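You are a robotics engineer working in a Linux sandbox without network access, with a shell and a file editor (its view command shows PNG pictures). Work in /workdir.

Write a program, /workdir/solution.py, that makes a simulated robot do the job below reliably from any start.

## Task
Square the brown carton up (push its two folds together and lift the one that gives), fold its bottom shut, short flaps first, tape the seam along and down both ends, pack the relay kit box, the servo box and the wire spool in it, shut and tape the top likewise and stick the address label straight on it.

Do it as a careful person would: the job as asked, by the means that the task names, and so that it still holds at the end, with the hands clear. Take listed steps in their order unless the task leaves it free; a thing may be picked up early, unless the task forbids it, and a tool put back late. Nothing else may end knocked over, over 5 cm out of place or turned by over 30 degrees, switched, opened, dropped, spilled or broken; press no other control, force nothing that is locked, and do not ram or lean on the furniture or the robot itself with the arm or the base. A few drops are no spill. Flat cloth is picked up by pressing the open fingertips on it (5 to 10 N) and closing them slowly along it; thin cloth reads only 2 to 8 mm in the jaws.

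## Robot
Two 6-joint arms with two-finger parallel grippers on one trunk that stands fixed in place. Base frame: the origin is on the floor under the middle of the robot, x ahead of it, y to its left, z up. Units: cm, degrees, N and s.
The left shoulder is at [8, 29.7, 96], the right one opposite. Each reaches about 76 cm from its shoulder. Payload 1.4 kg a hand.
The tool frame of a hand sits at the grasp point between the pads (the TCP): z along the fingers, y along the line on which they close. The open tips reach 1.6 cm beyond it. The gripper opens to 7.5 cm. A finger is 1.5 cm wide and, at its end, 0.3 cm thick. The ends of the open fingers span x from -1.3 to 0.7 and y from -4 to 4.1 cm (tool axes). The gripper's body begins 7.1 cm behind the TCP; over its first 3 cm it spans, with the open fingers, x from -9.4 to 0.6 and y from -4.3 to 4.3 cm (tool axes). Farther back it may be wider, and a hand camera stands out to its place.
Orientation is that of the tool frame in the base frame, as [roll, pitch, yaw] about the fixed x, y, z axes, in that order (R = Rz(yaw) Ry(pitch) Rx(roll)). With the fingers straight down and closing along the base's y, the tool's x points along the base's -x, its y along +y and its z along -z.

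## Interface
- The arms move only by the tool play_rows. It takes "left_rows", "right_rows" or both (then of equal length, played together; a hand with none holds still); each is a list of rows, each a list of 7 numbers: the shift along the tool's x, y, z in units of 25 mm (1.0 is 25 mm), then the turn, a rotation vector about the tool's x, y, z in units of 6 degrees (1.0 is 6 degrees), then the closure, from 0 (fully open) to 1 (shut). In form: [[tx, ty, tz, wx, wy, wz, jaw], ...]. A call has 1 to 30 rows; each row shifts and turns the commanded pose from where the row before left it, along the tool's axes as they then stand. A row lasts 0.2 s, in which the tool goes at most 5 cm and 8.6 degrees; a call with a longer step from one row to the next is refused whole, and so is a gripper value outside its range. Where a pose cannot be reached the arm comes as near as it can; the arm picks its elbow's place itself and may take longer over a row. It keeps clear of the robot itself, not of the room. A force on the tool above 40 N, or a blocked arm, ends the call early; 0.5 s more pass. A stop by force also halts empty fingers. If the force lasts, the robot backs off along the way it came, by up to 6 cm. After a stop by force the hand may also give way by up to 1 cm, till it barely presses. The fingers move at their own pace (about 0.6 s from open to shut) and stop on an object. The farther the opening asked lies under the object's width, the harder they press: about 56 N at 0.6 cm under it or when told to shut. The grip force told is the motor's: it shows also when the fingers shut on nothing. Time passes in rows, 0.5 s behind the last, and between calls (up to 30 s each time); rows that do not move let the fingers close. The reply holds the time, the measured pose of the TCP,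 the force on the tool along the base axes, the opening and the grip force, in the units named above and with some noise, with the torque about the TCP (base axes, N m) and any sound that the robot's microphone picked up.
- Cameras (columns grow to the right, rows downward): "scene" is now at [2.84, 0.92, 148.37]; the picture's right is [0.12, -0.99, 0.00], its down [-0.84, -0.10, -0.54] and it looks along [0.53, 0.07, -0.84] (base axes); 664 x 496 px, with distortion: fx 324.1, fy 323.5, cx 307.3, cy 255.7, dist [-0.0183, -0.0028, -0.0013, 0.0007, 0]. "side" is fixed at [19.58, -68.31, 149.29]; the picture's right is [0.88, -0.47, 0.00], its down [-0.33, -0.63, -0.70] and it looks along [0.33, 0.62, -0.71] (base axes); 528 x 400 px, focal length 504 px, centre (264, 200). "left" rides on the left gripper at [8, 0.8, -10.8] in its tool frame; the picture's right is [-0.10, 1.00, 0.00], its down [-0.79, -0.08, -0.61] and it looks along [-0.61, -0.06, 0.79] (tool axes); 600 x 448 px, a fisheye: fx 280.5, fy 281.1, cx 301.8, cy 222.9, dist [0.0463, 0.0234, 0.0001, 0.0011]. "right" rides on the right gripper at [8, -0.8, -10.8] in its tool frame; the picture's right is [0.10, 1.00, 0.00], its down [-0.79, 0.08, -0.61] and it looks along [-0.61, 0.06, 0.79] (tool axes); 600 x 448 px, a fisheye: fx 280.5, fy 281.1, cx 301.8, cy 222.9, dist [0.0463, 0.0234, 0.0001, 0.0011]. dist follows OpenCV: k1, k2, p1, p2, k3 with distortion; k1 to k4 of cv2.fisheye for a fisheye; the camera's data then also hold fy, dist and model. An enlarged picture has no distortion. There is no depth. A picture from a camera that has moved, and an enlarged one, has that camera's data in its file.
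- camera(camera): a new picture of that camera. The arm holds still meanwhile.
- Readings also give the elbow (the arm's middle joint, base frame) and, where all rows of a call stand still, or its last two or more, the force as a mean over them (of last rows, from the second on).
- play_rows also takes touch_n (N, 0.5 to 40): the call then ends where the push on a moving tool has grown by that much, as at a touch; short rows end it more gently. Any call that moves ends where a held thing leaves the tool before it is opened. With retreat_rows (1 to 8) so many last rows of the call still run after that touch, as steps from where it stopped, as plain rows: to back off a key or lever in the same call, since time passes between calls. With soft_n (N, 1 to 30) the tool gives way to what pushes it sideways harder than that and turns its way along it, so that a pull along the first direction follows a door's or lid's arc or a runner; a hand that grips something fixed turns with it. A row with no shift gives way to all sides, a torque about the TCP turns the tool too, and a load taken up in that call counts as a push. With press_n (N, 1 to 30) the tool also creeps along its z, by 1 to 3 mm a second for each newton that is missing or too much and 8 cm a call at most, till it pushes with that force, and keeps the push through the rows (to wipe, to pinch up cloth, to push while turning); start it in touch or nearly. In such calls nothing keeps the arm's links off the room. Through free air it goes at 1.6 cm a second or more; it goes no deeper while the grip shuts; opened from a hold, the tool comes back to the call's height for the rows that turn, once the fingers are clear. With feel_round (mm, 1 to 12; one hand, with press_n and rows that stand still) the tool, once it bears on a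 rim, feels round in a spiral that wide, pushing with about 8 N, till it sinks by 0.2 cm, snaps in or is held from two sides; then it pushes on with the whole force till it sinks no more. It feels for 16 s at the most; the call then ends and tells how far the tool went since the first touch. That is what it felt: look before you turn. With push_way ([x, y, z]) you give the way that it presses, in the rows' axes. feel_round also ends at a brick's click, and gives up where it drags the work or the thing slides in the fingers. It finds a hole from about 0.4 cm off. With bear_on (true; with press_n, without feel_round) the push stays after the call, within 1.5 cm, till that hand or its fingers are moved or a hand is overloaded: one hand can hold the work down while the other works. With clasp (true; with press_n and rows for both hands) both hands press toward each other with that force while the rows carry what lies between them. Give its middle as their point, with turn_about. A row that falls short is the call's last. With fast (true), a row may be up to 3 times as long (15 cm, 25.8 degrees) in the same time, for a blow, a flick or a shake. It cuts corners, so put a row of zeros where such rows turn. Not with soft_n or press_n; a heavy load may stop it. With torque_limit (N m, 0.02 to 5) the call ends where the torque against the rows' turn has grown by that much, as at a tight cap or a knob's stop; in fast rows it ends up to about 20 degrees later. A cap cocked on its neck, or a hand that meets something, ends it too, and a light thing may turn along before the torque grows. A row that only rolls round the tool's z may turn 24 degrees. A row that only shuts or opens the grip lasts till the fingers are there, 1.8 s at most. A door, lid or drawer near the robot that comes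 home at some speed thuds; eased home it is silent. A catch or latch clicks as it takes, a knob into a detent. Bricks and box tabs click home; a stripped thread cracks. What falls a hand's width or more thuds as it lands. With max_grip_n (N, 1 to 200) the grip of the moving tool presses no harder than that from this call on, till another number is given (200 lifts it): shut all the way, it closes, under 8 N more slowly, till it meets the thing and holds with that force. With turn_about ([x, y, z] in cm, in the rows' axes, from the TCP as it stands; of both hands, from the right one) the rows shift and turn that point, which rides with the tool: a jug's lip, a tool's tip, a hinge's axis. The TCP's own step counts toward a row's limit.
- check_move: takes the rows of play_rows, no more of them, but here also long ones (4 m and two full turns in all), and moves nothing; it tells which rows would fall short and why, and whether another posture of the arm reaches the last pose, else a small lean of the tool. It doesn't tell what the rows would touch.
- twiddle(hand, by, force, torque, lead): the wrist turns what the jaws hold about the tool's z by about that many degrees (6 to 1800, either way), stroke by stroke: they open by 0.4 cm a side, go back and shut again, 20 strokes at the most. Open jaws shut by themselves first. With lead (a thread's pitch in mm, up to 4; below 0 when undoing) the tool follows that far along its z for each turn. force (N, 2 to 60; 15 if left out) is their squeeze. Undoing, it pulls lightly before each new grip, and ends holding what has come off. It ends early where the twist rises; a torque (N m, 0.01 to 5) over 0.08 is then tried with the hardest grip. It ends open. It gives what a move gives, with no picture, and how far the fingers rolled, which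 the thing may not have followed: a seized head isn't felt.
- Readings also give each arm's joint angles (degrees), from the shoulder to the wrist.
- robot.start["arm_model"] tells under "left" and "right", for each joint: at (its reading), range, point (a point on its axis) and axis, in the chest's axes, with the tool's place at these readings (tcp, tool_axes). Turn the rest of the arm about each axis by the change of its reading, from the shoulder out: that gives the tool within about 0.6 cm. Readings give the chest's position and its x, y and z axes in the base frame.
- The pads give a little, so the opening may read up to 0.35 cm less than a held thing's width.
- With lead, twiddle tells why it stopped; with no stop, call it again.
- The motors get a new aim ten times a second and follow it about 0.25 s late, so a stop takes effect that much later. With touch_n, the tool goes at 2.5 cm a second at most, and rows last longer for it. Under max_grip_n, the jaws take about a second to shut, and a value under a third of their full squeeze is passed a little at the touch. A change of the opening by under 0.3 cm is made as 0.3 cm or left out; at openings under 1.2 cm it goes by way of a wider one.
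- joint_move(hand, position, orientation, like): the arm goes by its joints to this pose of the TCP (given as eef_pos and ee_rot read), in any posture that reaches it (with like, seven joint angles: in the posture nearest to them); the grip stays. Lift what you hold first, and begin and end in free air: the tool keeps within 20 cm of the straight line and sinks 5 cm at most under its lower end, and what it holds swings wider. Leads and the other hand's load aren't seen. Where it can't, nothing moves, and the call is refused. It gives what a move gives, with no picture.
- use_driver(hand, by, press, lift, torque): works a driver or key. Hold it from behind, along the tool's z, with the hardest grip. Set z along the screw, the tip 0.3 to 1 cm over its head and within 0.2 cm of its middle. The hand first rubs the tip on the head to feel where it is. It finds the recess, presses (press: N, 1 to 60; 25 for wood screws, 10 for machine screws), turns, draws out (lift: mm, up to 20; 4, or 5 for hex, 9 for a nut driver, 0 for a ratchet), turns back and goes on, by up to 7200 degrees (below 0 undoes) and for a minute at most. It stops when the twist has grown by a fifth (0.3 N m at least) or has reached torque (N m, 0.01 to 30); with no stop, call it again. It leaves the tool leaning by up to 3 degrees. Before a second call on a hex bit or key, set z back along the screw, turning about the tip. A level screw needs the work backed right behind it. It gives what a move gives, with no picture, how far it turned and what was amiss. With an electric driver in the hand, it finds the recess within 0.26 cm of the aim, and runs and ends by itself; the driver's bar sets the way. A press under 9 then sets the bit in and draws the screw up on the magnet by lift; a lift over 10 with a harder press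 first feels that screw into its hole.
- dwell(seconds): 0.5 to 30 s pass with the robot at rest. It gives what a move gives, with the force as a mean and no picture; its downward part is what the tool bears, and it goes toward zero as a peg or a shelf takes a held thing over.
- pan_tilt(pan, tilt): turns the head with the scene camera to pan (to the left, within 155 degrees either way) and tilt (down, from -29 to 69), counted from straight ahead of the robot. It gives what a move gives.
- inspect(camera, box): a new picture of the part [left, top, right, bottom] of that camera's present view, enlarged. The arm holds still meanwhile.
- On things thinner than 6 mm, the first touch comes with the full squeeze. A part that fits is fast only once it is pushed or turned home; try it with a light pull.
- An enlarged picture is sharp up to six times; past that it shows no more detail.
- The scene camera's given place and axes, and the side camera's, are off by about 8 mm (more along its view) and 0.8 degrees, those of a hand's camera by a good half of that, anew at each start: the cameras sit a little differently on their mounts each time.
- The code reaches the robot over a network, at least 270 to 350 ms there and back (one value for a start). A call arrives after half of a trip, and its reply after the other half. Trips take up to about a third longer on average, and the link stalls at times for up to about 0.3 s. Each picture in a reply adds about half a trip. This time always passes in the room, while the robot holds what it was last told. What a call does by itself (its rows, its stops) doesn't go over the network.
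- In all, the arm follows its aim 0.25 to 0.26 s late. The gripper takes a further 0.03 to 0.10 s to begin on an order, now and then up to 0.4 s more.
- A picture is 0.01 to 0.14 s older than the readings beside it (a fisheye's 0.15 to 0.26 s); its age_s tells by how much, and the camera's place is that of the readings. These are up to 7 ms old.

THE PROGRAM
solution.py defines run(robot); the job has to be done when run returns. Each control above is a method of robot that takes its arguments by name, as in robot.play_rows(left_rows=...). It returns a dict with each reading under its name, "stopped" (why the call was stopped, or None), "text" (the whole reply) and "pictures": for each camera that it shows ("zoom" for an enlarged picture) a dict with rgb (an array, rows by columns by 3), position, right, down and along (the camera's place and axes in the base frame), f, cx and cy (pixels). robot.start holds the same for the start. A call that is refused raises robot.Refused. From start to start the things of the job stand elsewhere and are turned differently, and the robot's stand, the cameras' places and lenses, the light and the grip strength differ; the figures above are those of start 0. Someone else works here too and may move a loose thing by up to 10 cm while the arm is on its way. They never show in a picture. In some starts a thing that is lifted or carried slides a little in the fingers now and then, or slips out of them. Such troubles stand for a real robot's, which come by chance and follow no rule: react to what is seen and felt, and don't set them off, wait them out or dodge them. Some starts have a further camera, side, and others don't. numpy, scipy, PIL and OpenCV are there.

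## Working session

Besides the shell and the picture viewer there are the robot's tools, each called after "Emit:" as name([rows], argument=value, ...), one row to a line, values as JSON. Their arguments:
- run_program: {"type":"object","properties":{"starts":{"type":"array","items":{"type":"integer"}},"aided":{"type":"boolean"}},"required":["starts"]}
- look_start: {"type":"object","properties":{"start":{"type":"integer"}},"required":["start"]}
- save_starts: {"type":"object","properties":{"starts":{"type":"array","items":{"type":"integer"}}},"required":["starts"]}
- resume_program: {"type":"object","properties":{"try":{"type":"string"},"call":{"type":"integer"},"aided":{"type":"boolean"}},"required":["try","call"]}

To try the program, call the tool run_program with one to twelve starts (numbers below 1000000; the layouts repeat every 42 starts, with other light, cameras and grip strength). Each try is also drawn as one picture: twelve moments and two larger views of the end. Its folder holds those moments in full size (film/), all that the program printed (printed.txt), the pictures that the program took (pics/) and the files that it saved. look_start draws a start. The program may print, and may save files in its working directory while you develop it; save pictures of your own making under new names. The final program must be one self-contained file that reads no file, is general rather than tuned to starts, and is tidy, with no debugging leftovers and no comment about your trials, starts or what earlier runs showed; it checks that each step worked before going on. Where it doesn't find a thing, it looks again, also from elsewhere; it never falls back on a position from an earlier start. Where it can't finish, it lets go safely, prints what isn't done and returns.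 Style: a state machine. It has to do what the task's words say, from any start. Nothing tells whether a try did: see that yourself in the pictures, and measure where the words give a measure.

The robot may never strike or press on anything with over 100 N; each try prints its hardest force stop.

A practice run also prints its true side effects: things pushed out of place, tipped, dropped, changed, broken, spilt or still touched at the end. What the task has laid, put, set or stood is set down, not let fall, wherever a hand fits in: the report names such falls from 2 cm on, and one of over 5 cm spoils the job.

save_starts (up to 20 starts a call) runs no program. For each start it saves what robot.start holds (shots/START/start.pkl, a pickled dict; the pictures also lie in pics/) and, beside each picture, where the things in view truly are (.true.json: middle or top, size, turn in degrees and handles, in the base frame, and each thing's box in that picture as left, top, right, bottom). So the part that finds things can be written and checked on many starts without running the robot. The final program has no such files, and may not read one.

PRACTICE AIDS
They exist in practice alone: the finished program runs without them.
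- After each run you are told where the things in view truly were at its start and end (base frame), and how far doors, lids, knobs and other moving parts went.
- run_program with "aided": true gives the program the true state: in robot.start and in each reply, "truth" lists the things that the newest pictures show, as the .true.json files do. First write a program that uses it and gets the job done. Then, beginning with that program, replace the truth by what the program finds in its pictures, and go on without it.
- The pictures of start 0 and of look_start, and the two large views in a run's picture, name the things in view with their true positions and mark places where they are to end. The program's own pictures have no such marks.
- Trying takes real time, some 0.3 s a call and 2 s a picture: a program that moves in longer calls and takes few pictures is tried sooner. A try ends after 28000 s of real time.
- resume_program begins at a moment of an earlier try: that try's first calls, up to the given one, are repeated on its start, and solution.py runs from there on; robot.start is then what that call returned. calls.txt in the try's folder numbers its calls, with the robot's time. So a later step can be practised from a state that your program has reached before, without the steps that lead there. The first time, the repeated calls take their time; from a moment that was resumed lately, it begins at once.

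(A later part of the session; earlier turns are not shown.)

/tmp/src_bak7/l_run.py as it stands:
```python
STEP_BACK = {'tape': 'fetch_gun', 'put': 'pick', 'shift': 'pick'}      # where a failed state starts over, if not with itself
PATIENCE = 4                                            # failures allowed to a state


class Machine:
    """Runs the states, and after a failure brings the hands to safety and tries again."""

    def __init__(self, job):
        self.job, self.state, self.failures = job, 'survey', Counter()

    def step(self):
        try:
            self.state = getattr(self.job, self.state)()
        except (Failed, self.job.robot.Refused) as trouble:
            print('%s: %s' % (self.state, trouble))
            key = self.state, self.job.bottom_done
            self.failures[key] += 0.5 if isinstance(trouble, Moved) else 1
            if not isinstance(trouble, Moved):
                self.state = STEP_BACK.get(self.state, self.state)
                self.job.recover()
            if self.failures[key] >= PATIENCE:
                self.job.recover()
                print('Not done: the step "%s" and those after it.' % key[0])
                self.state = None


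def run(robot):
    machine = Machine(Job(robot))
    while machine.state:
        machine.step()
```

```bash
cd /workdir && cat src/j_worker.py src/l_run.py
```

```text
# ---------------------------------------------------------------- what all steps share

RAISED = vec(0, -10, 60, 35, 90, 0)                     # joint angles that leave the table in view
LEANING = vec(20, 40, 35, 10, 90, 0)                    # and such that uncover what lies beside the shoulder
FINDERS = {'gun': find_gun, 'label': find_label, **{name: lambda shot, name=name: find_item(shot, name) for name in ITEMS}}
Held = namedtuple('Held', 'name grip place')            # the place is where it can be set down


class Worker:
    """Looks at the carton and the things, moves the carton, and takes up and sets down things."""

    def __init__(self, robot):
        self.robot, self.room, self.carton, self.held = robot, Room(), None, {}
        self.gun_home, self.doubted = None, np.zeros(3)
        self.arms = Arms(robot, lambda: self.room.boxes() + (self.carton.panels() if self.carton else []))
        self.eyes = Eyes(robot, self.arms)

    def raise_arms(self, *hands):
        goals = {hand: forward(hand, RAISED)[2:] for hand in hands or HANDS}
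        far = {hand: goal for hand, goal in goals.items() if np.linalg.norm(goal[0] - self.arms.aim[hand][0]) > 3}
        if far:
            self.arms.travel(far)
        for hand in goals:
            self.arms.resettle(hand)

    def look(self, *guesses, refolded=False):
        """Finds how the carton stands, close to a guess if it can, else by a search of the table; returns the picture."""
        guesses = guesses or (self.carton,)
        for attempt in range(4):
            centre = guesses[0].centre
            fit = CartonFit(self.eyes.close_up(centre, 24), centre)
            seen = max((fit.best(guess, guess.loose_flaps(refolded)) for guess in guesses), key=fit.score)
            if fit.doubt(seen) < 0.2 and np.linalg.norm(seen.centre - centre) < 6:
                self.carton = seen
                return fit.shot
            self.raise_arms()
            pan = heading(centre) + (0, 25, -25, 0)[attempt]
            guesses = (seen,) if fit.doubt(seen) < 0.2 else find_carton(self.eyes.turn_head(pan, 57), self.carton) or guesses
        raise Failed('the carton is not to be made out')

    def still_there(self):
        """Looks again when the hands have come near, as the carton may have been moved meanwhile."""
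        before = self.carton
        fit = CartonFit(self.eyes.close_up(before.centre, 24), before.centre)
        seen = fit.best(before, rigid=True)
        if np.abs(seen.points - before.points)[WALLS].max() > 1.3 and fit.score(seen) > fit.score(before) + 15:
            self.carton = seen
            raise Moved('the carton has been moved')

    def views(self):
        """Pictures of the table: wide ones from side to side, enlarged ones, and such with an arm out of the way."""
        for pan in (0, 40, -40):
            yield self.eyes.turn_head(pan, 57)
        for x, y in ((32, 20), (56, 16), (44, -14), (46, -46), (60, 44)):
            yield self.eyes.close_up(vec(x, y, TABLE), 23)
        for hand in (RIGHT, LEFT):
            self.arms.travel({hand: forward(hand, LEANING)[2:]})
            yield self.eyes.turn_head(70 * SIGN[hand], 57)
            yield self.eyes.close_up(vec(16, 55 * SIGN[hand], TABLE), 23)
            self.raise_arms(hand)

    def find(self, name):
        """Looks for a thing where it was last seen, then all round; behind the carton it counts as being where it was."""
        self.raise_arms()
        finder, last = FINDERS[name], self.room.places.get(name)

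        def closely(rough):
            return finder(self.eyes.close_up(placed(ROLL * 0.7 if name == 'gun' else 3 * Z, rough), 19 if name == 'gun' else 14))

        place = None if last is None else closely(last)
        hidden = last is not None and self.eyes.view.hides(self.carton.hull(), placed(3 * Z, last))
        if place is None:
            rough = first_found(map(finder, islice(self.views(), 2 if hidden else None)))
            if rough is None and not hidden:
                raise Failed('the %s is not to be seen' % name)
            place = last if rough is None else first_found((closely(rough), rough))
        self.room.places[name] = place

    def close_look(self, hand, name):
        """How far a thing lies from where it is thought to be, as the hand above it sees it."""
        place = self.room.places[name]
        seen = find_near(self.eyes.from_hand(hand), name, place)
        off = np.zeros(3) if seen is None else seen - place
        if seen is None or np.linalg.norm(off[:2]) > 2.5 or abs(off[2]) > 20:
            doubted, self.doubted = self.doubted, place
            if np.linalg.norm(doubted[:2] - place[:2]) > 1:
                raise Moved('the %s is not where it was' % name)
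        return off * (X + Y)

    # -- moving the carton

    def approach(self, plan, jaw):
        self.arms.travel({hand: poses[0] for hand, poses in plan.poses.items()}, jaw)
        self.still_there()

    def play(self, plan, steps, **options):
        return self.arms.follow([{hand: poses[k] for hand, poses in plan.poses.items()} for k in steps], **options)

    def by_flaps(self, plan, pause=None, seconds=0):
        """Takes hold of flaps, goes through the plan and lets go."""
        hands, count, before = list(plan.poses), len(next(iter(plan.poses.values()))), self.carton
        self.approach(plan, 1 - FLAP_OPEN[bool(before.tilt)] / 7.5)
        self.play(plan, [1], step=1.2)
        if before.tilt:
            self.arms.grip(hands, 0.7)
            self.play(plan, [2], step=0.5, jaws=dict.fromkeys(hands, 0.82), jaws_over=(0, 0.6))
        held = self.arms.grip(hands, 1) > 0.1
        if held:
            self.play(plan, range(2, pause or count - 1), step=1.5)
            if pause:
                self.arms.wait(seconds)
                self.play(plan, range(pause, count - 1), step=1.5)
            self.carton = plan.goal
        self.arms.grip(hands, 0.55)
        self.play(plan, [-1 if held else 0], step=1.5)
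        self.raise_arms(*hands)
        self.look(*((self.carton, before) if before.tilt else ()))
        if not held:
            raise Failed('the flap was missed')

    def by_clasp(self, plan):
        """Carries the carton between the fingertips."""
        self.approach(plan, 1)
        self.play(plan, [1], step=0.6)
        courses = [{hand: poses[k] for hand, poses in plan.poses.items()} for k in range(1, len(plan.poses[LEFT]) - 1)]
        force = 9 if self.carton.flaps[4:].min() > 80 or self.carton.flaps[:4].min() > 80 else 4
        self.arms.follow([{hand: pressing(hand, pose, force * unit(poses[OTHER[hand]][0] - pose[0])) for hand, pose in poses.items()}
                          for poses in courses], step=1)
        self.carton = plan.goal
        self.play(plan, [-2, -1], step=0.6)
        self.raise_arms()
        self.look()

    def bring(self, ideal, plan, good=1.0, spread=30):
        """Takes the carton to a place where `plan` can be done, if it isn't at one, and returns that plan."""
        for attempt in range(4):
            self.carton = self.carton.facing(ideal[2])
            made = plan(self.carton)
            if attempt == 3 or made and made.score >= good:
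                break
            move = partial(plan_move, self.room, self.carton)
            goal, way = first_good(stations(self.room, self.carton, ideal, spread), lambda goal: weakest(move(goal), lambda: plan(goal)), good + 0.4)
            if not made and attempt < 2 and (not way or move(goal).score < 0.3):
                halfway = self.carton.toward(self.carton.but(place=ideal), 0.5)
                way = top([way, first_good(stations(self.room, self.carton, halfway.place, 10), move)[1]])
            if not way or made and made.score > way.score - 0.3:
                break
            (self.by_flaps if len(way.poses) == 1 else self.by_clasp)(way)
            good = min(good, way.score / 2)
        if not made:
            raise Failed('there is no room to work on the carton')
        return made

    # -- taking up and setting down

    def take_up(self, hand, name, grip, poses, width):
        """Goes down through the first two poses and shuts the jaws on a thing of that width."""
        arms = self.arms
        arms.travel({hand: poses[0]}, 0.2 if name == 'gun' else 0)
        off = self.close_look(hand, name)
        arms.line(hand, *[(p + off, R) for p, R in poses[:2]], step=1)
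        if not (2 * ITEMS[SPOOL][1][2] if name == SPOOL else width) - 0.7 < arms.grip([hand], 1) < width + 0.7:
            arms.grip([hand], 0)
            arms.line(hand, poses[0], step=1.5)
            raise Failed('the %s was missed' % name)
        self.held[hand] = Held(name, grip, self.room.places.pop(name) + off)
        arms.load[hand] = in_tool(grip, GUN_BALLS + vec(0, 0, 0, 1.5) if name == 'gun' else item_balls(name))

    def let_go(self, hand, opening):
        self.arms.grip([hand], max(0, 1 - opening / 7.5))
        self.arms.load[hand] = ()
        return self.held.pop(hand)

    def check_hold(self, hand):
        if self.arms.opening(hand) < 1:
            raise Failed('the %s has slipped from the hand' % self.let_go(hand, 7.5).name)

    def take_gun(self, grip):
        place = self.room.places['gun']
        grasp = gun_grasp(place, grip)
        self.take_up(RIGHT, 'gun', grip, [backed(grasp, 7), grasp], 2 * HANDLE[1])
        self.gun_home = place if self.gun_home is None else self.gun_home
        self.arms.line(RIGHT, laden(gun_grasp(self.held[RIGHT].place, grip, 3), grip), step=0.7)

    def lay_gun(self, place):
        """Lowers the gun from just above a place, until the table bears it, and lets go."""
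        grip = self.held[RIGHT].grip
        self.arms.line(RIGHT, laden(gun_grasp(place, grip, 2.5), grip), step=1)
        self.check_hold(RIGHT)
        self.arms.line(RIGHT, laden(gun_grasp(place, grip), grip, 0.5), gun_grasp(place, grip, -0.2), step=0.4)
        self.let_go(RIGHT, 6)
        self.room.places['gun'] = place
        self.arms.line(RIGHT, backed(gun_grasp(place, grip), 7), step=1.5)

    def move_gun(self, goal):
        plan = plan_gun_move(self.room, self.carton, self.room.places['gun'], goal)
        if not plan:
            raise Failed('there is no room to move the gun')
        self.take_gun(plan.goal)
        self.arms.line(RIGHT, *[laden(pose, plan.goal) for pose in plan.poses[RIGHT][2:-2]], step=1.2)
        self.lay_gun(goal)
        self.find('gun')

    def set_down(self, hand, place=None):
        """Sets down what a hand holds, at a place or else where it was taken from."""
        name, grip, home = self.held[hand]
        place = home if place is None else place
        if name == 'gun':
            above = [laden(gun_grasp(place, grip, lift), grip) for lift in (19, 15, 11, 7)]      # high, in case its nose droops
            self.arms.travel({RIGHT: next((pose for pose in above if inverse(RIGHT, *pose)[1] > 5), above[-1])})
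            self.lay_gun(place)
        else:
            plan = plan_pick(self.room, self.carton, name, hand, grip, place)
            if not plan:
                raise Failed('there is no room to set the %s down' % name)
            self.arms.travel({hand: plan.poses[hand][2]})
            self.check_hold(hand)
            self.arms.line(hand, plan.poses[hand][1], step=0.7)
            self.let_go(hand, 7.5)
            self.room.places[name] = place
            self.arms.line(hand, plan.poses[hand][0], step=1.5)

    def recover(self):
        """Takes the push off the work, lifts the hands, sets down what they hold and looks at the carton."""
        arms = self.arms
        low = {hand: arms.pose(hand) for hand in HANDS if arms.balls(hand)[:, 2].min() < TABLE + 24}
        if RIGHT in low and RIGHT in self.held and self.held[RIGHT].name == 'gun':
            low[RIGHT] = laden(low[RIGHT], self.held[RIGHT].grip)
        if low:
            on_flaps = {hand: 0.7 for hand in low if 0.15 < arms.opening(hand) < 0.6}
            arms.follow([low], step=0.7, jaws=on_flaps)
            arms.follow([{hand: (p + 7 * Z, R) for hand, (p, R) in low.items()}], step=1)
        for hand in list(self.held):
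            self.check_hold(hand)
            self.set_down(hand)
        self.raise_arms()
        if self.carton:
            self.look(refolded=True)


class Stroke:
    """Runs the gun's roller over the carton: x counts toward its far end and z from its top."""

    def __init__(self, arms, eyes, carton):
        self.arms, self.eyes, self.carton = arms, eyes, carton
        self.side, self.aside, self.heard = 0.0, 0.0, ''        # aside: how far the roller is beside its reading

    def roller(self):
        return self.arms.point(RIGHT, in_tool(WORK_GRIP, ROLLER))

    def sight(self):
        """Sees by how much the roller is off the seam beyond what the arm's readings tell; says whether it is near."""
        off = find_roller(self.eyes.close_up(self.roller(), 14), self.roller(), self.arms.pose(RIGHT)[1] @ WORK_GRIP.R[2])
        if off is not None:
            self.step_aside(self.aside - off @ self.carton.R[:, 1])
        return off is not None and abs(self.aside) < 3.5

    def step_aside(self, by):
        self.side, self.aside = self.side + by, self.aside - by

    def command(self, x, z, steepness, push=(0, 0)):
        pose = laden(gun_pose(self.carton, x, self.side, z, steepness), WORK_GRIP)
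        return pressing(RIGHT, pose, self.carton.R @ vec(push[0], 0, push[1]), in_tool(WORK_GRIP, ROLLER))

    def go(self, x, z, steepness, push=(0, 0), step=0.5):
        """Goes there, pushing along x and z with so many newtons, and returns the x and z that it got to."""
        if not self.arms.line(RIGHT, self.command(x, z, steepness, push), step=step):
            raise Failed('the gun is held up')
        self.heard += ''.join(re.findall('heard:.*', self.arms.reply['text']))
        x, y, z = (self.roller() - self.carton.on_top(0, 0)) @ self.carton.R
        self.side = np.clip(self.side - 0.35 * np.clip(y + self.aside, -1, 1), -4, 4)
        return x, z

    def up_far_end(self):
        """Rolls up the far wall, lifts over its edge and starts along the top; returns the height of the top."""
        for push, shift in ((7, 0), (9, 1.3), (9, -2.6)):
            self.step_aside(shift)
            self.go(15, -TAPE_DOWN, FAR_WALL, step=1)
            self.go(14, -TAPE_DOWN, FAR_WALL)
            x, _ = self.go(12, -TAPE_DOWN, FAR_WALL, (-push, 0))
            if x < 8:
                raise Failed('the roller does not meet the far end')
            wall, _ = self.go(x, -1.4, FAR_WALL, (-push, 0))
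            if 'rip' in self.heard:
                break
        else:
            raise Failed('the tape does not stick')
        self.go(wall, -0.3, FAR_WALL, (-5, 0))
        self.go(wall, 0.3, FAR_WALL, (-3, 0))
        self.go(wall + 1, 0.6, FAR_WALL)
        self.go(wall + 1, 2.9, FAR_WALL)
        x, _ = self.go(wall - 0.9, 2.9, FAR_WALL)
        _, z = self.go(2 * wall - 2.2 - x, 1, FAR_WALL - 2, (0, -3))
        z = self.along([wall - 1.6, wall - 3.2], [FAR_WALL - 3, FAR_WALL - 6], z)
        self.sight()
        return self.along((5, 3), (82, FIRST_STRETCH), z)

    def along(self, places, slopes, z):
        """Rolls along the top, each step pressing anew from the height that it has found."""
        for x, steepness in zip(places, slopes):
            _, z = self.go(x, z, steepness, (0, -8), 0.7)
        return z

    def down_near_end(self, z):
        level, edge = self.along(np.linspace(1, -7, 5), np.linspace(FIRST_STRETCH, NEAR_WALL, 6)[1:], z), -7
        for along in np.arange(-8, -16, -0.5):
            x, z = self.go(along, level, NEAR_WALL, (0, -8 if along > -10 else -7))
            edge = x if z > level - 0.25 else edge
            if z < level - 0.8:
                break
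        for push, shift in ((7, 0), (9, 1.3), (9, -2.6)):
            self.step_aside(shift)
            self.go(edge - 2.4, level - 2.6, NEAR_WALL)
            self.heard = ''
            wall, _ = self.go(edge - 1.6, level - 2.8, NEAR_WALL, (push, 0))
            self.go(wall, level - 1.5 - TAPE_DOWN, NEAR_WALL, (push, 0))
            if 'rip' in self.heard:
                break
        stuck = 'rip' in self.heard
        for steepness in (40, 48, CUTTING, CUTTING + 8):
            if self.heard.rfind('snap') <= self.heard.rfind('rip'):
                self.go(wall, level - 1.5 - TAPE_DOWN, steepness, (5, 0))
        for x, z, steepness in GUN_COURSE[-2:]:
            self.go(x, z, steepness, step=1)
        return stuck and self.heard.rfind('snap') > self.heard.rfind('rip')


STEP_BACK = {'tape': 'fetch_gun', 'put': 'check_in', 'shift': 'pick', 'turn_round': 'pick', 'fold_long': 'fold_short'}
PATIENCE, MOST_VISITS = 4, 24                           # failures allowed to a state, and how often it may run at all


class Machine:
    """Runs the states. After a failure it brings the hands to safety and starts that state, or the one before, over."""

    def __init__(self, job):
        self.job, self.state, self.upset = job, 'survey', False
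        self.failures, self.visits = Counter(), Counter()

    def step(self):
        key = self.state, self.job.bottom_done
        self.visits[key] += 1
        if self.failures[key] >= PATIENCE or self.visits[key] > MOST_VISITS:
            return self.give_up()
        try:
            if self.upset:
                self.job.recover()
                self.upset = False
            self.state = getattr(self.job, self.state)()
        except Moved as change:
            print('%s: %s' % (self.state, change))
        except Exception as trouble:
            print('%s: %s' % (self.state, trouble))
            self.failures[key] += 1
            self.state, self.upset = STEP_BACK.get(self.state, self.state), True

    def give_up(self):
        print('Not done: the step "%s" and those after it.' % self.state)
        self.state = None
        for action in (self.job.recover, lambda: self.job.arms.grip(HANDS, 0)):
            try:
                action()
            except Exception as trouble:
                print('While letting go: %s' % trouble)


def run(robot):
    machine = Machine(Job(robot))
    while machine.state:
        machine.step()
```

```bash
cd /workdir && cat src/h_plans.py src/e_carton.py
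```

```text
# ---------------------------------------------------------------- planning the work on the carton

SQUARING_PLACE, FLAP_PLACE, TAPING_PLACE = vec(44, -12, -90), vec(39, -4, -90), vec(42, -15, -49)     # where the arms work best
TIPPING_PLACE, PACKING_PLACE = vec(44, -10, -90), {LEFT: vec(38, -1, -130), RIGHT: vec(38, -2, -50)}
FLAP_BITE = 1.7                                         # the grasp point lies so far inside a flap's edge
FLAP_OPEN = 3.75, 6.5                                   # the jaws' opening for a flap of the standing and of the lying carton
PINCH_OPEN, PINCH_SHUT, PINCH_DEPTH = 7.2, 2.1, 3.0
WIDEST_CORNER, SAG = 135, 8
FOLD_HEIGHT = 0.87                                      # of the flat carton's fold that gives
SQUARING_HANDS = np.array([(-21, 0, 3, 1), (-24.5, -3, 7, 4), (21, 0, 3, 1), (24.5, -3, 7, 4)])       # beside the flat carton


def apply(R, v):
    return (R @ v[..., None])[..., 0]


def stations(room, carton, ideal, spread=30, beside=np.zeros((0, 4))):
    """Free places for the carton, those nearest to the ideal one first, with room if possible for some balls beside it."""
    x, y, off = grid(np.arange(29, 66, 3), np.arange(-36, 37, 3), np.arange(-spread, spread + 1, 10))
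    course = ideal[2] + off + np.round(0.5 * (np.degrees(np.arctan2(y, x)) - heading(ideal)))
    model, things = carton.but(place=vec(0, 0, 0)), room.boxes()[1:] + [PLATE]
    points, feet, hands = (part @ np.swapaxes(rz(course), 1, 2) + np.stack([x, y, 0 * x], -1)[:, None]
                           for part in (model.frame()[::3], model.feet(), beside[:, :3] + TABLE * Z))
    free = np.minimum(gap(np.insert(points, 3, 0, axis=-1), things), 3 * room.on_table(feet).min(-1) - 1.5)
    overhang = np.maximum(-room.on_table(points).min(-1), 0)
    cost = np.hypot(x - ideal[0], y - ideal[1]) / 4 + np.abs(off) / 10 + np.maximum(6 - free, 0) / 2 + overhang / 5
    if len(beside):
        cost += np.maximum(2 - gap(np.insert(hands, 3, beside[:, 3], axis=-1), things), 0)
    return [carton.but(place=vec(x[k], y[k], course[k])) for k in np.argsort(cost)[:300] if free[k] > 1.5]


def first_good(candidates, plan, good=1.0, patience=40):
    """The first candidate whose plan scores well, or else the best of those tried, with its plan."""
    best = None, None
    for count, candidate in enumerate(candidates):
        made = plan(candidate)
        if made and (not best[1] or made.score > best[1].score):
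            best = candidate, made
        if best[1] and best[1].score >= good * (1 - count / patience):
            break
    return best


def plan_sightings(room, flat, hand):
    """Poses, as unlike as can be, from which a hand's camera looks at the flat carton."""
    yaw, pitch, roll, distance = grid(range(-180, 180, 20), (35, 50, 65, 80), range(-180, 180, 30), (17, 25))
    R = pointing(yaw, pitch, roll)
    courses = Courses(hand, (flat.centre - R @ X - distance[:, None] * R[..., 2])[:, None], R[:, None], opening=7.5)
    plans = [plan for plan in courses.clear(room.boxes(), weight=0.4).ranked(len(R)) if plan.score > 1.7]
    q = courses.q[[plan.number for plan in plans], 0] * vec(1, 1, 1, 1, 1.5, 0.7)
    chosen = [np.argmin(q[:, 5])]
    for _ in range(6):
        chosen.append(np.linalg.norm(q[:, None] - q[chosen], axis=-1).min(-1).argmax())
    return [plans[k].poses[hand][0] for k in sorted(chosen, key=lambda k: q[k, 5])]


def fold_arc(flat, tip, angles):
    """The way of a fingertip that lifts the fold which gives, from where it touches."""
    angles = np.array(angles, float)[:, None]
    return tip[..., None, :] + (WIDTH + 0.2) * ((cos(angles) - 1) * flat.R[:, 0] + np.maximum(sin(angles) - 0.035, 0) * Z)


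def squared(flat):
    """The tube as it lies when it has been squared up and has sprung back."""
    return flat.but(corner=60, place=flat.place - np.r_[flat.R[:2, 0] * (1.5 + WIDTH / 2 * (1 - cos(60))), 0])


def plan_squaring(room, flat):
    """The left fingertip stands behind one fold while the right one pushes the other and lifts it."""
    if room.room_round(flat.but(corner=105)) < 0.5 or abs(wrap(flat.place[2] + 90)) > 70:
        return None
    courses = []
    for hand, tilts, opening in ((LEFT, (29, 33, 39), 0), (RIGHT, (22, 27, 33, 39), 1.3)):
        s = SIGN[hand]
        off, tilt, lean = grid((-3, -1.5, 0, 1.5, 3), tilts, range(0, 61, 10))
        R = (rz(flat.place[2] + 90) @ rx(-s * tilt) @ ry(-lean) @ DOWN)[:, None]
        tip = placed(np.stack([0 * off - s * (LENGTH + WIDTH + 3.6 + opening) / 2, off, 0 * off + 0.4], -1), flat.place)
        way = tip[:, None] + 0 * fold_arc(flat, tip, [0] * 5) if hand == LEFT else fold_arc(flat, tip, (0, 30, 60, 85, 115))
        cost = np.abs(off) / 10 + np.abs(tilt - 33) / 15 + np.abs(lean - 20) / 100
        courses.append(Courses(hand, way - R @ TIP, R, cost, opening).clear(room.boxes()[1:]).clear(room.boxes()[:1], part=BEYOND_FINGERS))
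    return best_pair(*courses, count=4)


def plan_drag(room, flat, goal):
    """Two fingertips press on the flat carton and slide it toward a goal, turning it by 45 degrees at the most."""
    angle = wrap(goal.place[2] - flat.place[2])
    goal = flat.toward(goal.but(place=vec(*goal.place[:2], flat.place[2] + angle)), 1 / np.ceil(abs(angle) / 45 + 0.01))
    course = [flat.toward(goal, share) for share in np.linspace(0, 1, 4)]
    if not room.lets_through(course):
        return None
    pairs = []
    for swing in (0, -25, 25):
        line = heading(flat.centre) / 2 + swing - (goal.place[2] - flat.place[2]) / 2
        courses = []
        for hand in HANDS:
            tips = np.array([c.centre + 9 * SIGN[hand] * rz(line + c.place[2] - flat.place[2]) @ Y for c in course])
            tips[:, 2] = TABLE + 1
            yaw, pitch = grid(range(-90, 91, 15), range(40, 91, 10))
            R = pointing(yaw, pitch)[:, None]
            courses.append(Courses(hand, tips - R @ TIP, R, (90 - pitch) / 100).clear(room.boxes(), part=BEYOND_FINGERS))
        pairs.append(best_pair(*courses, count=8))
    return top(pairs, goal)


def flap_courses(room, hand, carton, course, wall, lift, cost=0.0):
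    """Ways to hold a flap while the carton goes through a course.

    The first and last poses are clear of the flap; the second has it between the jaws, before it bends."""
    off, lean, flip = grid(np.arange(-4.5, 4.6, 1.5) * (1.5 if wall in LONG else 1), range(-75, 76, 15), (0, 180))
    course = [carton, carton] + course + course[-1:]
    axes = np.array([c.axes[4 + wall] for c in course])
    p = np.array([c.middles[4 + wall] for c in course]) + (FLAP / 2 - FLAP_BITE) * axes[..., 2]
    p[1] -= (0.3 * Z + 0.5 * axes[0, :, 2]) * bool(carton.tilt)
    p[0], p[-1] = p[1] + 4.5 * axes[0, :, 2], p[-1] + 4.3 * axes[-1, :, 2]
    p[3:-2, 2] += lift
    axes[:2] = axes[2]
    courses = Courses(hand, p + off[:, None, None] * axes[..., 0], axes @ (ry(lean) @ DOWN @ rz(flip))[:, None],
                      cost + np.abs(lean) / 150 + np.abs(off) / 20, np.r_[[FLAP_OPEN[bool(carton.tilt)]] * 2, [0.5] * (len(course) - 3), 3.4])
    for step in (2, len(course) // 2, -2):
        courses.clear(course[step].panels([4 + wall]), [step], BEYOND_FINGERS)
        courses.clear(course[step].panels(set(range(12)) - {4 + wall}), [step], slack=0.3)
    if carton.tilt:
        courses.clear(carton.panels(set(FLAPS) - {4 + wall}), [0, 1], slack=-1.5)
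    return courses.clear(room.boxes())


def plan_carry(room, carton, goal):
    """One hand takes the standing carton by an open flap and turns or slides it to the goal."""
    course = [carton.toward(goal, share) for share in np.linspace(0, 1, 7)]
    if not room.lets_through(course):
        return None
    walls = [wall for wall in WALLS if carton.flaps[wall] < 30]
    return top((flap_courses(room, hand, carton, course, wall, 0.2).best() for hand in HANDS for wall in walls), goal)


def plan_raising(room, tube, goal):
    """One hand lifts the lying carton by its upper flap, which bends up to meet the slanting hand.

    The carton hangs askew from that flap, so it lands on its near edge, short of the goal, and is then rocked upright."""
    landing = goal.but(tilt=SAG, place=goal.place - np.r_[2.7 * goal.R[:2, 1], 0])
    if room.footing(landing) < 1:
        return None
    plans = []
    for bend in (20, 30, 40, 50):
        course = [tube.toward(landing, share).but(tilt=tilt).folded([2], -SAG)
                  for share, tilt in ((0, 90 - bend + SAG), (0.25, 50), (0.5, 33), (0.8, 18), (1, SAG), (1, SAG))]
        course = [tube.folded([2], -bend), *course, goal]
        if room.lets_through(course):
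            plans += [flap_courses(room, hand, tube, course, 2, vec(1, 3, 3, 3, 3, 0.3), (bend / 48) ** 2).best() for hand in HANDS]
    return top(plans, goal)


def plan_standing(room, tube, patience=40):
    """The raising of the lying carton onto a free place."""
    ideal = vec(*FLAP_PLACE[:2], tube.place[2] / 2 - 45)
    goals = stations(room, tube.but(tilt=0), ideal, 60)[:patience + 1]
    return first_good(goals, lambda goal: plan_raising(room, tube, goal), 1.2, patience)[1]


def plan_shear(room, carton, corner):
    """The hands hold opposite flaps and shear the tube to the given corner and back to square."""
    pairs = []
    for share in (0.5, 0, 1):
        corners = np.r_[np.linspace(carton.corner, corner, 5), (corner + 90) / 2, 90]
        course = [carton.but(corner=c, place=carton.place - share * (c - carton.corner) * Z) for c in corners]
        if room.lets_through(course):
            pairs += [best_pair(flap_courses(room, LEFT, carton, course, wall, 0.1),
                                flap_courses(room, RIGHT, carton, course, (wall + 2) % 4, 0.1), 12, course[-1])
                      for wall in WALLS if carton.outward(wall)[1] > -0.3]
    return top(pairs)


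def flap_arc(carton, wall, angles, radius):
    """Points on the outside of a flap at the given angles."""
    angles, out = np.array(angles, float)[:, None], carton.outward(wall)
    return carton.hinges[4 + wall] + radius * (cos(angles) * Z - sin(angles) * out) + 0.5 * (cos(angles) * out + sin(angles) * Z)


def facing_walls(carton, walls):
    """For each hand the wall that lies on its side."""
    order = sorted(walls, key=lambda wall: -(carton.outward(wall) @ rz(heading(carton.centre) / 2))[1])
    return dict(zip(HANDS, order))


def plan_short(room, carton):
    """Each open hand folds a short flap in with one finger, then pinches it against its wall."""
    courses = []
    for hand, wall in facing_walls(carton, SHORT).items():
        off, lean, slant, flip = grid(np.arange(-4, 4.1, 1), range(-30, 31, 5), (0, 20, 40), (0, 180))
        frame, out, hinge = carton.axes[wall], carton.outward(wall), carton.hinges[4 + wall]
        pinch = hinge - ((PINCH_OPEN + PINCH_SHUT) / 2 - BOARD) * out
        inner = np.vstack([flap_arc(carton, wall, (-25, 10, 50, 90), 5.5), pinch - PINCH_DEPTH * Z, pinch + 3 * Z])
        R = frame @ rx(-slant[:, None] * vec(1, 1, 0.8, 0.3, 0, 0.3)) @ (ry(lean) @ DOWN @ rz(flip))[:, None]
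        outer = R[..., 1] * np.sign(R[..., 1] @ out)[..., None]
        p = inner + PINCH_OPEN / 2 * outer - R @ TIP + off[:, None, None] * frame[:, 0]
        cost = np.abs(off) / 20 + np.abs(lean) / 100 + slant / 200
        courses.append(Courses(hand, p, R, cost, PINCH_OPEN).clear(carton.panels([0, 2, 4, 6]), weight=1.5).clear(room.boxes()))
    return best_pair(*courses, count=10)


LONG_ANGLES, LONG_RADIUS = (-30, 0, 25, 50, 75, 90), 6.0


def plan_long(room, carton):
    """Each closed hand folds a long flap down; the last pose stands against the wall below that flap."""
    courses = []
    for hand, wall in facing_walls(carton, LONG).items():
        yaw, pitch, roll = grid(range(-180, 180, 15), range(30, 91, 10), range(-105, 106, 15))
        R = pointing(yaw, pitch, roll)[:, None]
        tips = np.vstack([flap_arc(carton, wall, LONG_ANGLES, LONG_RADIUS), flap_arc(carton, wall, [0], -0.3)])
        one = Courses(hand, tips - R @ TIP, R, np.abs(roll) / 500 + 1 + R[:, 0, :, 2] @ unit(carton.outward(wall) + Z))
        for step, angle in ((1, 0), (3, 50), (5, 90), (6, 0)):
            flap = carton.folded(LONG, angle).panels([4 + wall])
            one.clear(flap, [step], FINGERS, 3, 0.35).clear(flap, [step], BEYOND_FINGERS)
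        beyond = Box(carton.centre - 11.5 * carton.outward(wall), [30, 10, 40], carton.R)
        courses.append(one.clear([beyond] + room.boxes() + carton.panels(WALLS), part=BEYOND_FINGERS))
    return best_pair(*courses, count=6)


def plan_clasp(room, carton, goal, walls=SHORT):
    """The fingertips clasp opposite walls and carry the carton; the first and last poses stand off the walls."""
    course = [carton.toward(goal, share) for share in np.linspace(0, 1, 7)]
    if not room.lets_through(course):
        return None
    course = course[:1] * 2 + course + course[-1:] * 2
    lift, off = np.r_[0, 0, [1.5] * 7, 0, 0][:, None] * Z, np.r_[3, np.zeros(9), 3][:, None] + BOARD / 2
    courses = []
    for hand, wall in facing_walls(course[5], walls).items():
        swing, slant, roll = grid(range(-180, 180, 15), (25, 35, 45, 55), range(-180, 180, 30))
        axes = np.array([c.axes[wall] for c in course])
        R = axes @ (ry(swing) @ pointing(-90, slant, roll))[:, None]
        tips = np.array([c.middles[wall] for c in course]) + off * axes[..., 1] - axes[..., 2] + lift
        one = Courses(hand, tips - R @ TIP, R, slant / 200).clear(room.boxes())
        for step in (1, 5, 9):
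            one.clear([course[step].hull()], [step], BEYOND_FINGERS, slack=0.5)
        courses.append(one)
    return best_pair(*courses, count=6, goal=goal)


def plan_move(room, carton, goal):
    """Moves the standing carton by an open flap, or clasped when it has none."""
    if carton.flaps[:4].min() < 30:
        return plan_carry(room, carton, goal)
    return top(plan_clasp(room, carton, goal, walls) for walls in (SHORT, LONG))


def weakest(main, *others):
    """The main plan, scored by the worst of it and of the others, which are only made when needed."""
    for other in others:
        other = main and other()
        main = other and main._replace(score=min(main.score, other.score))
    return main


# ---------------------------------------------------------------- the carton

LENGTH, WIDTH, DEPTH, FLAP, BOARD = 21.0, 15.0, 10.1, 7.5, 0.33
FLOOR = 2 * BOARD
LONG, SHORT = [0, 2], [1, 3]                            # numbers of the walls
WALLS, FLAPS, FAR_FLAPS = range(4), range(4, 8), range(8, 12)       # numbers of the panels


class Carton:
    """Four walls, hinged to a parallelogram, with four flaps at each end; it rests on the table at (x, y, heading).

    Its x runs along the seam and its z to the end that is being worked on; `tilt` turns it about x, to 90 when it lies on
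    a long wall. `corner` is 2 when it is flat and 90 when it is square. Flaps are open at 0 and shut at 90; the first four
    belong to the working end. `contents` holds the places of the packed things in the carton's own axes."""

    def __init__(self, place, tilt=0.0, corner=90.0, flaps=(0,) * 8, contents=()):
        self.place, self.tilt, self.corner, self.flaps = np.array(place, float), tilt, corner, np.array(flaps, float)
        self.R, self.contents = rz(place[2]) @ rx(tilt), dict(contents)
        across = vec(cos(corner), sin(corner), 0)
        way = np.tile([X, across, -X, -across], (3, 1))
        out, up, short = np.cross(way, Z), np.repeat([1, 1, -1], 4)[:, None] * Z, np.arange(12) % 2
        angle = np.r_[np.zeros(4), self.flaps][:, None]
        along, face = cos(angle) * up - sin(angle) * out, cos(angle) * out + sin(angle) * up
        flap = np.arange(12) > 3
        hinges = np.tile([-WIDTH * across, LENGTH * X, WIDTH * across, -LENGTH * X], (3, 1)) / 2
        hinges += up * np.where(flap, DEPTH / 2 - BOARD * short, -DEPTH / 2)[:, None]
        self.half = np.c_[np.where(short, WIDTH, LENGTH) / 2 - 0.2 * flap * (1 + short), np.full(12, BOARD / 2),
                          np.where(flap, FLAP, DEPTH) / 2]
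        self.axes = self.R @ np.stack([np.cross(face, along), face, along], -1)
        middles = (hinges + along * self.half[:, 2:] + face * BOARD / 2) @ self.R.T
        points = middles[:, None] + (CUBE * self.half[:, None]) @ np.swapaxes(self.axes, 1, 2)
        self.centre = vec(place[0], place[1], TABLE - points[..., 2].min())
        self.hinges, self.middles, self.points = self.centre + hinges @ self.R.T, self.centre + middles, self.centre + points

    def but(self, **changes):
        return Carton(**{**{key: getattr(self, key) for key in ('place', 'tilt', 'corner', 'flaps', 'contents')}, **changes})

    def folded(self, walls, angle):
        flaps = self.flaps.copy()
        flaps[walls] = angle
        return self.but(flaps=flaps)

    def toward(self, goal, share):
        return self.but(**{key: (1 - share) * getattr(self, key) + share * getattr(goal, key) for key in ('place', 'tilt', 'corner')})

    def half_turned(self):
        """The same standing carton, counted from its opposite wall."""
        return self.but(place=self.place + vec(0, 0, 180), flaps=self.flaps[[2, 3, 0, 1, 6, 7, 4, 5]],
                        contents={name: -place for name, place in self.contents.items()})

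    def facing(self, course):
        """The same carton, with its heading counted as near to `course` as can be."""
        carton = self if self.tilt or abs(wrap(self.place[2] - course)) <= 90 else self.half_turned()
        return carton.but(place=vec(*self.place[:2], course + wrap(carton.place[2] - course)))

    def other_end(self):
        """The same carton, with the other end as the working end."""
        return Carton(self.place, wrap(self.tilt + 180), 180 - self.corner, self.flaps[[6, 5, 4, 7, 2, 1, 0, 3]])

    def at(self, *local):
        return self.centre + self.R @ local

    def on_top(self, x, y, z=0.0):
        """A point counted from the middle of the shut working end."""
        return self.at(x, y, z + DEPTH / 2 + BOARD)

    def loose_flaps(self, refolded):
        """The flaps that show from above, with the angles at which each may stand."""
        if self.tilt or self.flaps[LONG].min() > 80:
            return {}
        shown = LONG if self.flaps[LONG].max() > 30 else WALLS
        if refolded:
            return {k: np.arange(-40, 92 if k in LONG else 130, 3.0) for k in shown}
        return {k: np.arange(-24, 25, 3.0) for k in shown if self.flaps[k] < 30}

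    def outward(self, wall):
        return self.axes[wall, :, 1]

    def panels(self, numbers=range(12), padding=0.0):
        """Boxes for the panels, padded on the outside."""
        return [Box(self.middles[k] + padding / 2 * self.axes[k, :, 1], self.half[k] + padding / 2 * Y, self.axes[k]) for k in numbers]

    def hull(self):
        local = (self.points.reshape(-1, 3) - self.centre) @ self.R
        return Box(self.at(*(local.max(0) + local.min(0)) / 2), np.ptp(local, axis=0) / 2, self.R)

    def feet(self):
        return self.middles[self.points[..., 2].min(1) < TABLE + 1.5]

    def frame(self):
        """Points along the edges of the panels."""
        shares = np.array([(x, 0, z) for x in np.linspace(-1, 1, 7) for z in (-1, 1)] + [(-1, 0, 0), (1, 0, 0)])
        return (self.middles[:, None] + (shares * self.half[:, None]) @ np.swapaxes(self.axes, 1, 2)).reshape(-1, 3)
```

```bash
cd /workdir && for s in 23 21 34; do echo == $s; tail -32 runs/072_start$s/log.txt | cut -c1-220; done
```

```text
== 23
fold_long @198 t=547
fetch_gun @199 t=548
  bring [ 43.7 -12.7 -49.1] 1.9 cpu0
  close gun [ 0.7 -0.1]
tape @209 t=568
  aside -0.7 True
  aside -0.5 True
  see [ 47.5 -12.7 -30.7] t0 c87 f[90 90 90 90  0  0  0  0] off [ 3.8  0.  18.4]
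turn_over @267 t=715 ('rip', 18) ('snap', 1)
  see [ 41.2 -12.4 -67.9] t0 c88 f[90 90 90 90  0  0  0  0] off [ 0.2 -0.4 -6.6]
  bring [ 41.2 -12.4 -67.9] 1.6 cpu18
  see [ 44.9 -11.5 -65.5] t-90 c96 f[90 90 90 90  0  0  0  0] off [3.7 0.8 2.4]
stand_up @285 t=789
  bring [ 44.9 -11.5 -65.5] 1.4 cpu1
  see [ 48.7  -9.9 -69.1] t90 c84 f[ 0  0  0  0 90 90 90 90] off [ 3.8  1.6 -3.6]
stand_up: the flap was missed
stand_up @296 t=819
  bring [ 48.8  -9.8 -68.5] 1.4 cpu1
  see [ 52.   -9.1 -68.5] t90 c84 f[ 0  0  0  0 90 90 90 90] off [3.2 0.7 0. ]
stand_up: the flap was missed
stand_up @308 t=849
  see [ 52.   -9.3 -69.4] t90 c87 f[ 0  0  0  0 90 90 90 90] off [ 0.1 -0.2 -0.9]
  bring [ 52.   -9.3 -69.4] 1.4 cpu1
  see [ 55.2  -8.4 -70.9] t90 c87 f[ 0  0  0  0 90 90 90 90] off [ 3.2  0.9 -1.5]
stand_up: the flap was missed
stand_up @320 t=880
  bring [ 55.3  -8.3 -70.9] 1.5 cpu1
  see [ 58.1  -6.8 -77.8] t90 c87 f[ 0  0  0  0 90 90 90 90] off [ 2.9  1.6 -6.9]
stand_up: the flap was missed
stand_up @332 t=918
Not done: the step "stand_up" and those after it.
end None @335 t=923 real=1364 cpu=120
== 21
  bring [ 38.  -24.5 -55. ] 1.5 cpu5
  close gun [ 0.1 -0.3]
tape @337 t=846
  aside -0.6 True
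  aside -0.3 True
  see [ 41.2 -25.  -40. ] t0 c88 f[90 90 90 90  0  0  0  0] off [ 3.2 -0.6 15. ]
turn_over @396 t=1003 ('rip', 18) ('snap', 1)
  bring [  38.2  -27.3 -100.1] 1.2 cpu18
  see [  43.1  -28.6 -100.1] t-90 c93 f[90 90 90 90  0  0  0  0] off [ 4.9 -1.3  0. ]
stand_up @421 t=1108
  bring [  43.1  -28.6 -100.1] 1.2 cpu1
  see [  48.2  -29.7 -100.1] t90 c87 f[ 0  0  0  0 90 90 90 90] off [ 5.1 -1.1  0. ]
stand_up: the flap was missed
stand_up @432 t=1135
  bring [  48.2  -29.7 -100.1] 1.3 cpu1
  see [ 51.2 -29.2 -88.1] t90 c85 f[ 0  0  0  0 90 90 90 90] off [ 3.   0.6 12. ]
stand_up: the flap was missed
stand_up @444 t=1166
  bring [ 51.2 -29.2 -88.1] 0.6 cpu2
stand_up: the carton has been moved
stand_up @449 t=1182
  bring [ 51.1 -25.  -89.6] 1.3 cpu1
  STOP@453 stopped in row 4 (right hand): the force on the tool passed its limit at 50 N (the readings are from after the
  see [ 51.3 -24.5 -91.1] t90 c86 f[ 0  0  0  0 90 90 90 90] off [ 0.2  0.5 -1.5]
stand_up: the flap was missed
stand_up @462 t=1222
  bring [ 51.3 -24.5 -91.1] 1.4 cpu1
  see [ 51.3 -24.5 -88.1] t90 c86 f[ 0  0  0  0 90 90 90 90] off [-0.  -0.1  3. ]
stand_up: the flap was missed
stand_up @475 t=1254
Not done: the step "stand_up" and those after it.
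end None @478 t=1260 real=1762 cpu=189
== 34
fold_long @215 t=606
fetch_gun @216 t=607
  bring [ 44.  -12.3 -48.5] 1.9 cpu0
  close gun [0.8 0.3]
tape @226 t=627
  aside -0.2 True
  aside -0.0 True
  see [ 47.5 -12.4 -31.4] t0 c88 f[90 90 90 90  0  0  0  0] off [ 3.5 -0.2 17.1]
turn_over @283 t=778 ('rip', 17) ('snap', 1)
  see [ 43.7 -11.9 -64.7] t0 c88 f[90 90 90 90  0  0  0  0] off [-0.3  0.1 -3. ]
  see [ 44.5 -12.2 -89.5] t0 c87 f[90 90 90 90  0  0  0  0] off [ 0.5 -0.2  1.5]
  bring [ 44.5 -12.2 -89.5] 1.8 cpu41
  see [ 48.8 -12.5 -90.1] t-90 c95 f[90 90 90 90  0  0  0  0] off [ 4.2 -0.3 -0.6]
stand_up @306 t=888
  bring [ 48.8 -12.5 -90.1] 1.0 cpu1
  see [ 53.6 -11.9 -87.1] t90 c87 f[ 0  0  0  0 90 90 90 90] off [4.9 0.6 3. ]
stand_up: the flap was missed
stand_up @317 t=915
  bring [ 53.7 -12.  -87.1] 1.1 cpu1
  see [ 58.7 -11.2 -85. ] t90 c87 f[ 0  0  0  0 90 90 90 90] off [5.  0.7 2.1]
stand_up: the flap was missed
stand_up @329 t=946
  bring [ 58.8 -11.2 -85. ] 1.5 cpu1
  see [ 62.8 -10.4 -82.9] t90 c88 f[ 0  0  0  0 90 90 90 90] off [4.  0.8 2.1]
stand_up: the flap was missed
stand_up @343 t=990
  bring [ 62.8 -10.4 -82.9] 1.5 cpu1
  see [ 67.   -9.5 -81.4] t90 c88 f[ 0  0  0  0 90 90 90 90] off [4.2 0.9 1.5]
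stand_up: the flap was missed
stand_up @356 t=1023
Not done: the step "stand_up" and those after it.
end None @359 t=1028 real=1415 cpu=153
```

```bash
cd /workdir && grep -n -E "^@?(30[6-9]|31[0-9])\b" runs/072_start34/text.txt | cut -c1-420 | head -30; head -3 runs/072_start34/text.txt | cut -c1-300; python3 dev/looks.py 072_34 | tail -20
```

```text
246:@306 play_rows {} l m[ 42.2  29.5 141.5] aim[ 43.7  29.5 139.5] F[-0.2 -1.7 -1.5] w0.0 r m[ 42.6 -29.6 141.1] aim[ 44.2 -29.8 140.1] F[ 0.5 -1.6  4.8] w0.0 
247:@307 play_rows {} l m[ 42.2  29.5 141.5] aim[ 43.7  29.5 139.5] F[ 0.6 -0.6 -0.4] w0.0 r m[ 32.3 -12.9  89.4] aim[ 33.9 -13.1  89.1] F[-0.9  0.8  3.2] w6.5 
248:@309 play_rows {} l m[ 42.2  29.5 141.5] aim[ 43.7  29.5 139.5] F[-0.7 -0.3  0.1] w0.0 r m[ 37.1 -13.   89.5] aim[ 38.4 -13.1  89.1] F[-4.  -2.7  2.5] w6.5 
249:@310 play_rows {} l m[ 42.2  29.5 141.5] aim[ 43.7  29.5 139.5] F[-0.1 -1.   0.3] w0.0 r m[ 37.1 -12.9  89.5] aim[ 38.4 -13.1  89.1] F[-3.2 -3.2  2.2] w2.3 
250:@311 play_rows {} l m[ 42.2  29.5 141.5] aim[ 43.7  29.5 139.5] F[ 0.3  0.  -0.2] w0.0 r m[ 37.5 -12.6  93.2] aim[ 38.8 -13.1  92.3] F[ 1.4  0.8 -5. ] w1.3 
251:@312 play_rows {} l m[ 42.2  29.5 141.6] aim[ 43.7  29.5 139.5] F[0.  0.4 0.5] w0.0 r m[ 37.5 -12.6  93.2] aim[ 38.8 -13.1  92.3] F[ 2.1  2.5 -1.6] w0.0 
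252:@313 play_rows {} l m[ 42.2  29.5 141.6] aim[ 43.7  29.5 139.5] F[ 0.2 -0.2  0.1] w0.0 r m[ 37.5 -12.7  93.2] aim[ 38.8 -13.1  92.3] F[-0.1  1.3  0.4] w3.4 
253:@314 play_rows {} l m[ 42.2  29.5 141.6] aim[ 43.7  29.5 139.5] F[-0.2  0.3  0.7] w0.0 r m[ 32.3 -12.3  89.3] aim[ 33.9 -13.1  89.1] F[-0.1 -0.2  3.7] w3.4 
254:@315 play_rows {} l m[ 42.1  29.5 141.6] aim[ 43.7  29.5 139.5] F[0.  0.3 0.2] w0.0 r m[ 42.6 -29.8 141.9] aim[ 44.2 -29.8 140.1] F[-1.7  1.3 -7.4] w3.4 
255:@317 play_rows {} l m[ 42.1  29.5 141.6] aim[ 43.7  29.5 139.5] F[ 0.8 -0.1  1.6] w0.0 r m[ 42.5 -29.8 141.8] aim[ 44.2 -29.8 140.1] F[-1.2  1.3 -6.4] w3.4 
256:@319 play_rows {} l m[ 42.1  29.5 141.6] aim[ 43.7  29.5 139.5] F[0.7 0.6 0.2] w0.0 r m[ 37.6 -13.3  89.8] aim[ 38.9 -13.3  89.2] F[-0.9  0.2  4.4] w6.5 
@1 play_rows {} l m[35.7 17.3 95.6] aim[35.7 17.3 95.6] F[-0.2  0.1  0. ] w7.5 r m[32.1 -9.8 95.6] aim[32.1 -9.9 95.6] F[0.2 0.  0.5] w7.5 
@2 play_rows {} l m[ 42.7  29.6 139.6] aim[ 42.6  30.  140.1] F[ 1.6 -1.1  1.7] w7.5 r m[ 42.8 -30.  139.5] aim[ 42.6 -30.  140.1] F[ 0.4  0.1 -4.1] w7.5 
@3 pan_tilt {'pan': 0.0, 'tilt': 57.0} l m[ 42.7  29.7 139.6] aim[ 42.6  30.  140.1] F[ 1.  -0.7  1.3] w7.5 r m[ 42.8 -30.  139.5] aim[ 42.6 -30.  140.1] F[ 0.2  0.4 -2.9] w7.5 
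072_34 0:survey@4W 1:survey@6W 2:survey@8W 3:survey@10W 4:survey@11 5:calibrate@14H 6:calibrate@16H 7:calibrate@18H 8:calibrate@20H 9:calibrate@22H 10:calibrate@24H 11:calibrate@26H 12:calibrate@28 13:calibrate@32H 14:calibrate@34H 15:calibrate@36H 16:calibrate@38H 17:calibrate@40H 18:calibrate@42H 19:calibrate@44H 20:calibrate@46 21:park_gun@49 22:park_gun@51H 23:park_gun@62W 24:park_gun@63 25:square_up@68W 26:square_up@69 27:square_up@78 28:square_up@81 29:square_up@110 30:stand_up@113 31:stand_up@122 32:true_up@125 33:true_up@132 34:true_up@134 35:true_up@143 36:fold_short@146 37:fold_short@156 38:fold_long@159 39:fold_long@166 40:fold_long@168 41:fold_long@185 42:fold_long@188 43:fold_long@195 44:fold_long@197 45:fold_long@214 46:fetch_gun@218W 47:fetch_gun@219 48:fetch_gun@221H 49:tape@231W 50:tape@232 51:tape@234 52:tape@249 53:tape@282 54:turn_over@285 55:turn_over@290 56:turn_over@292 57:turn_over@297 58:turn_over@299 59:turn_over@305 60:stand_up@308 61:stand_up@316 62:stand_up@318 63:stand_up@320 64:stand_up@328 65:stand_up@330 66:stand_up@333 67:stand_up@342 68:stand_up@344 69:stand_up@347 70:stand_up@355 71:None@357
```

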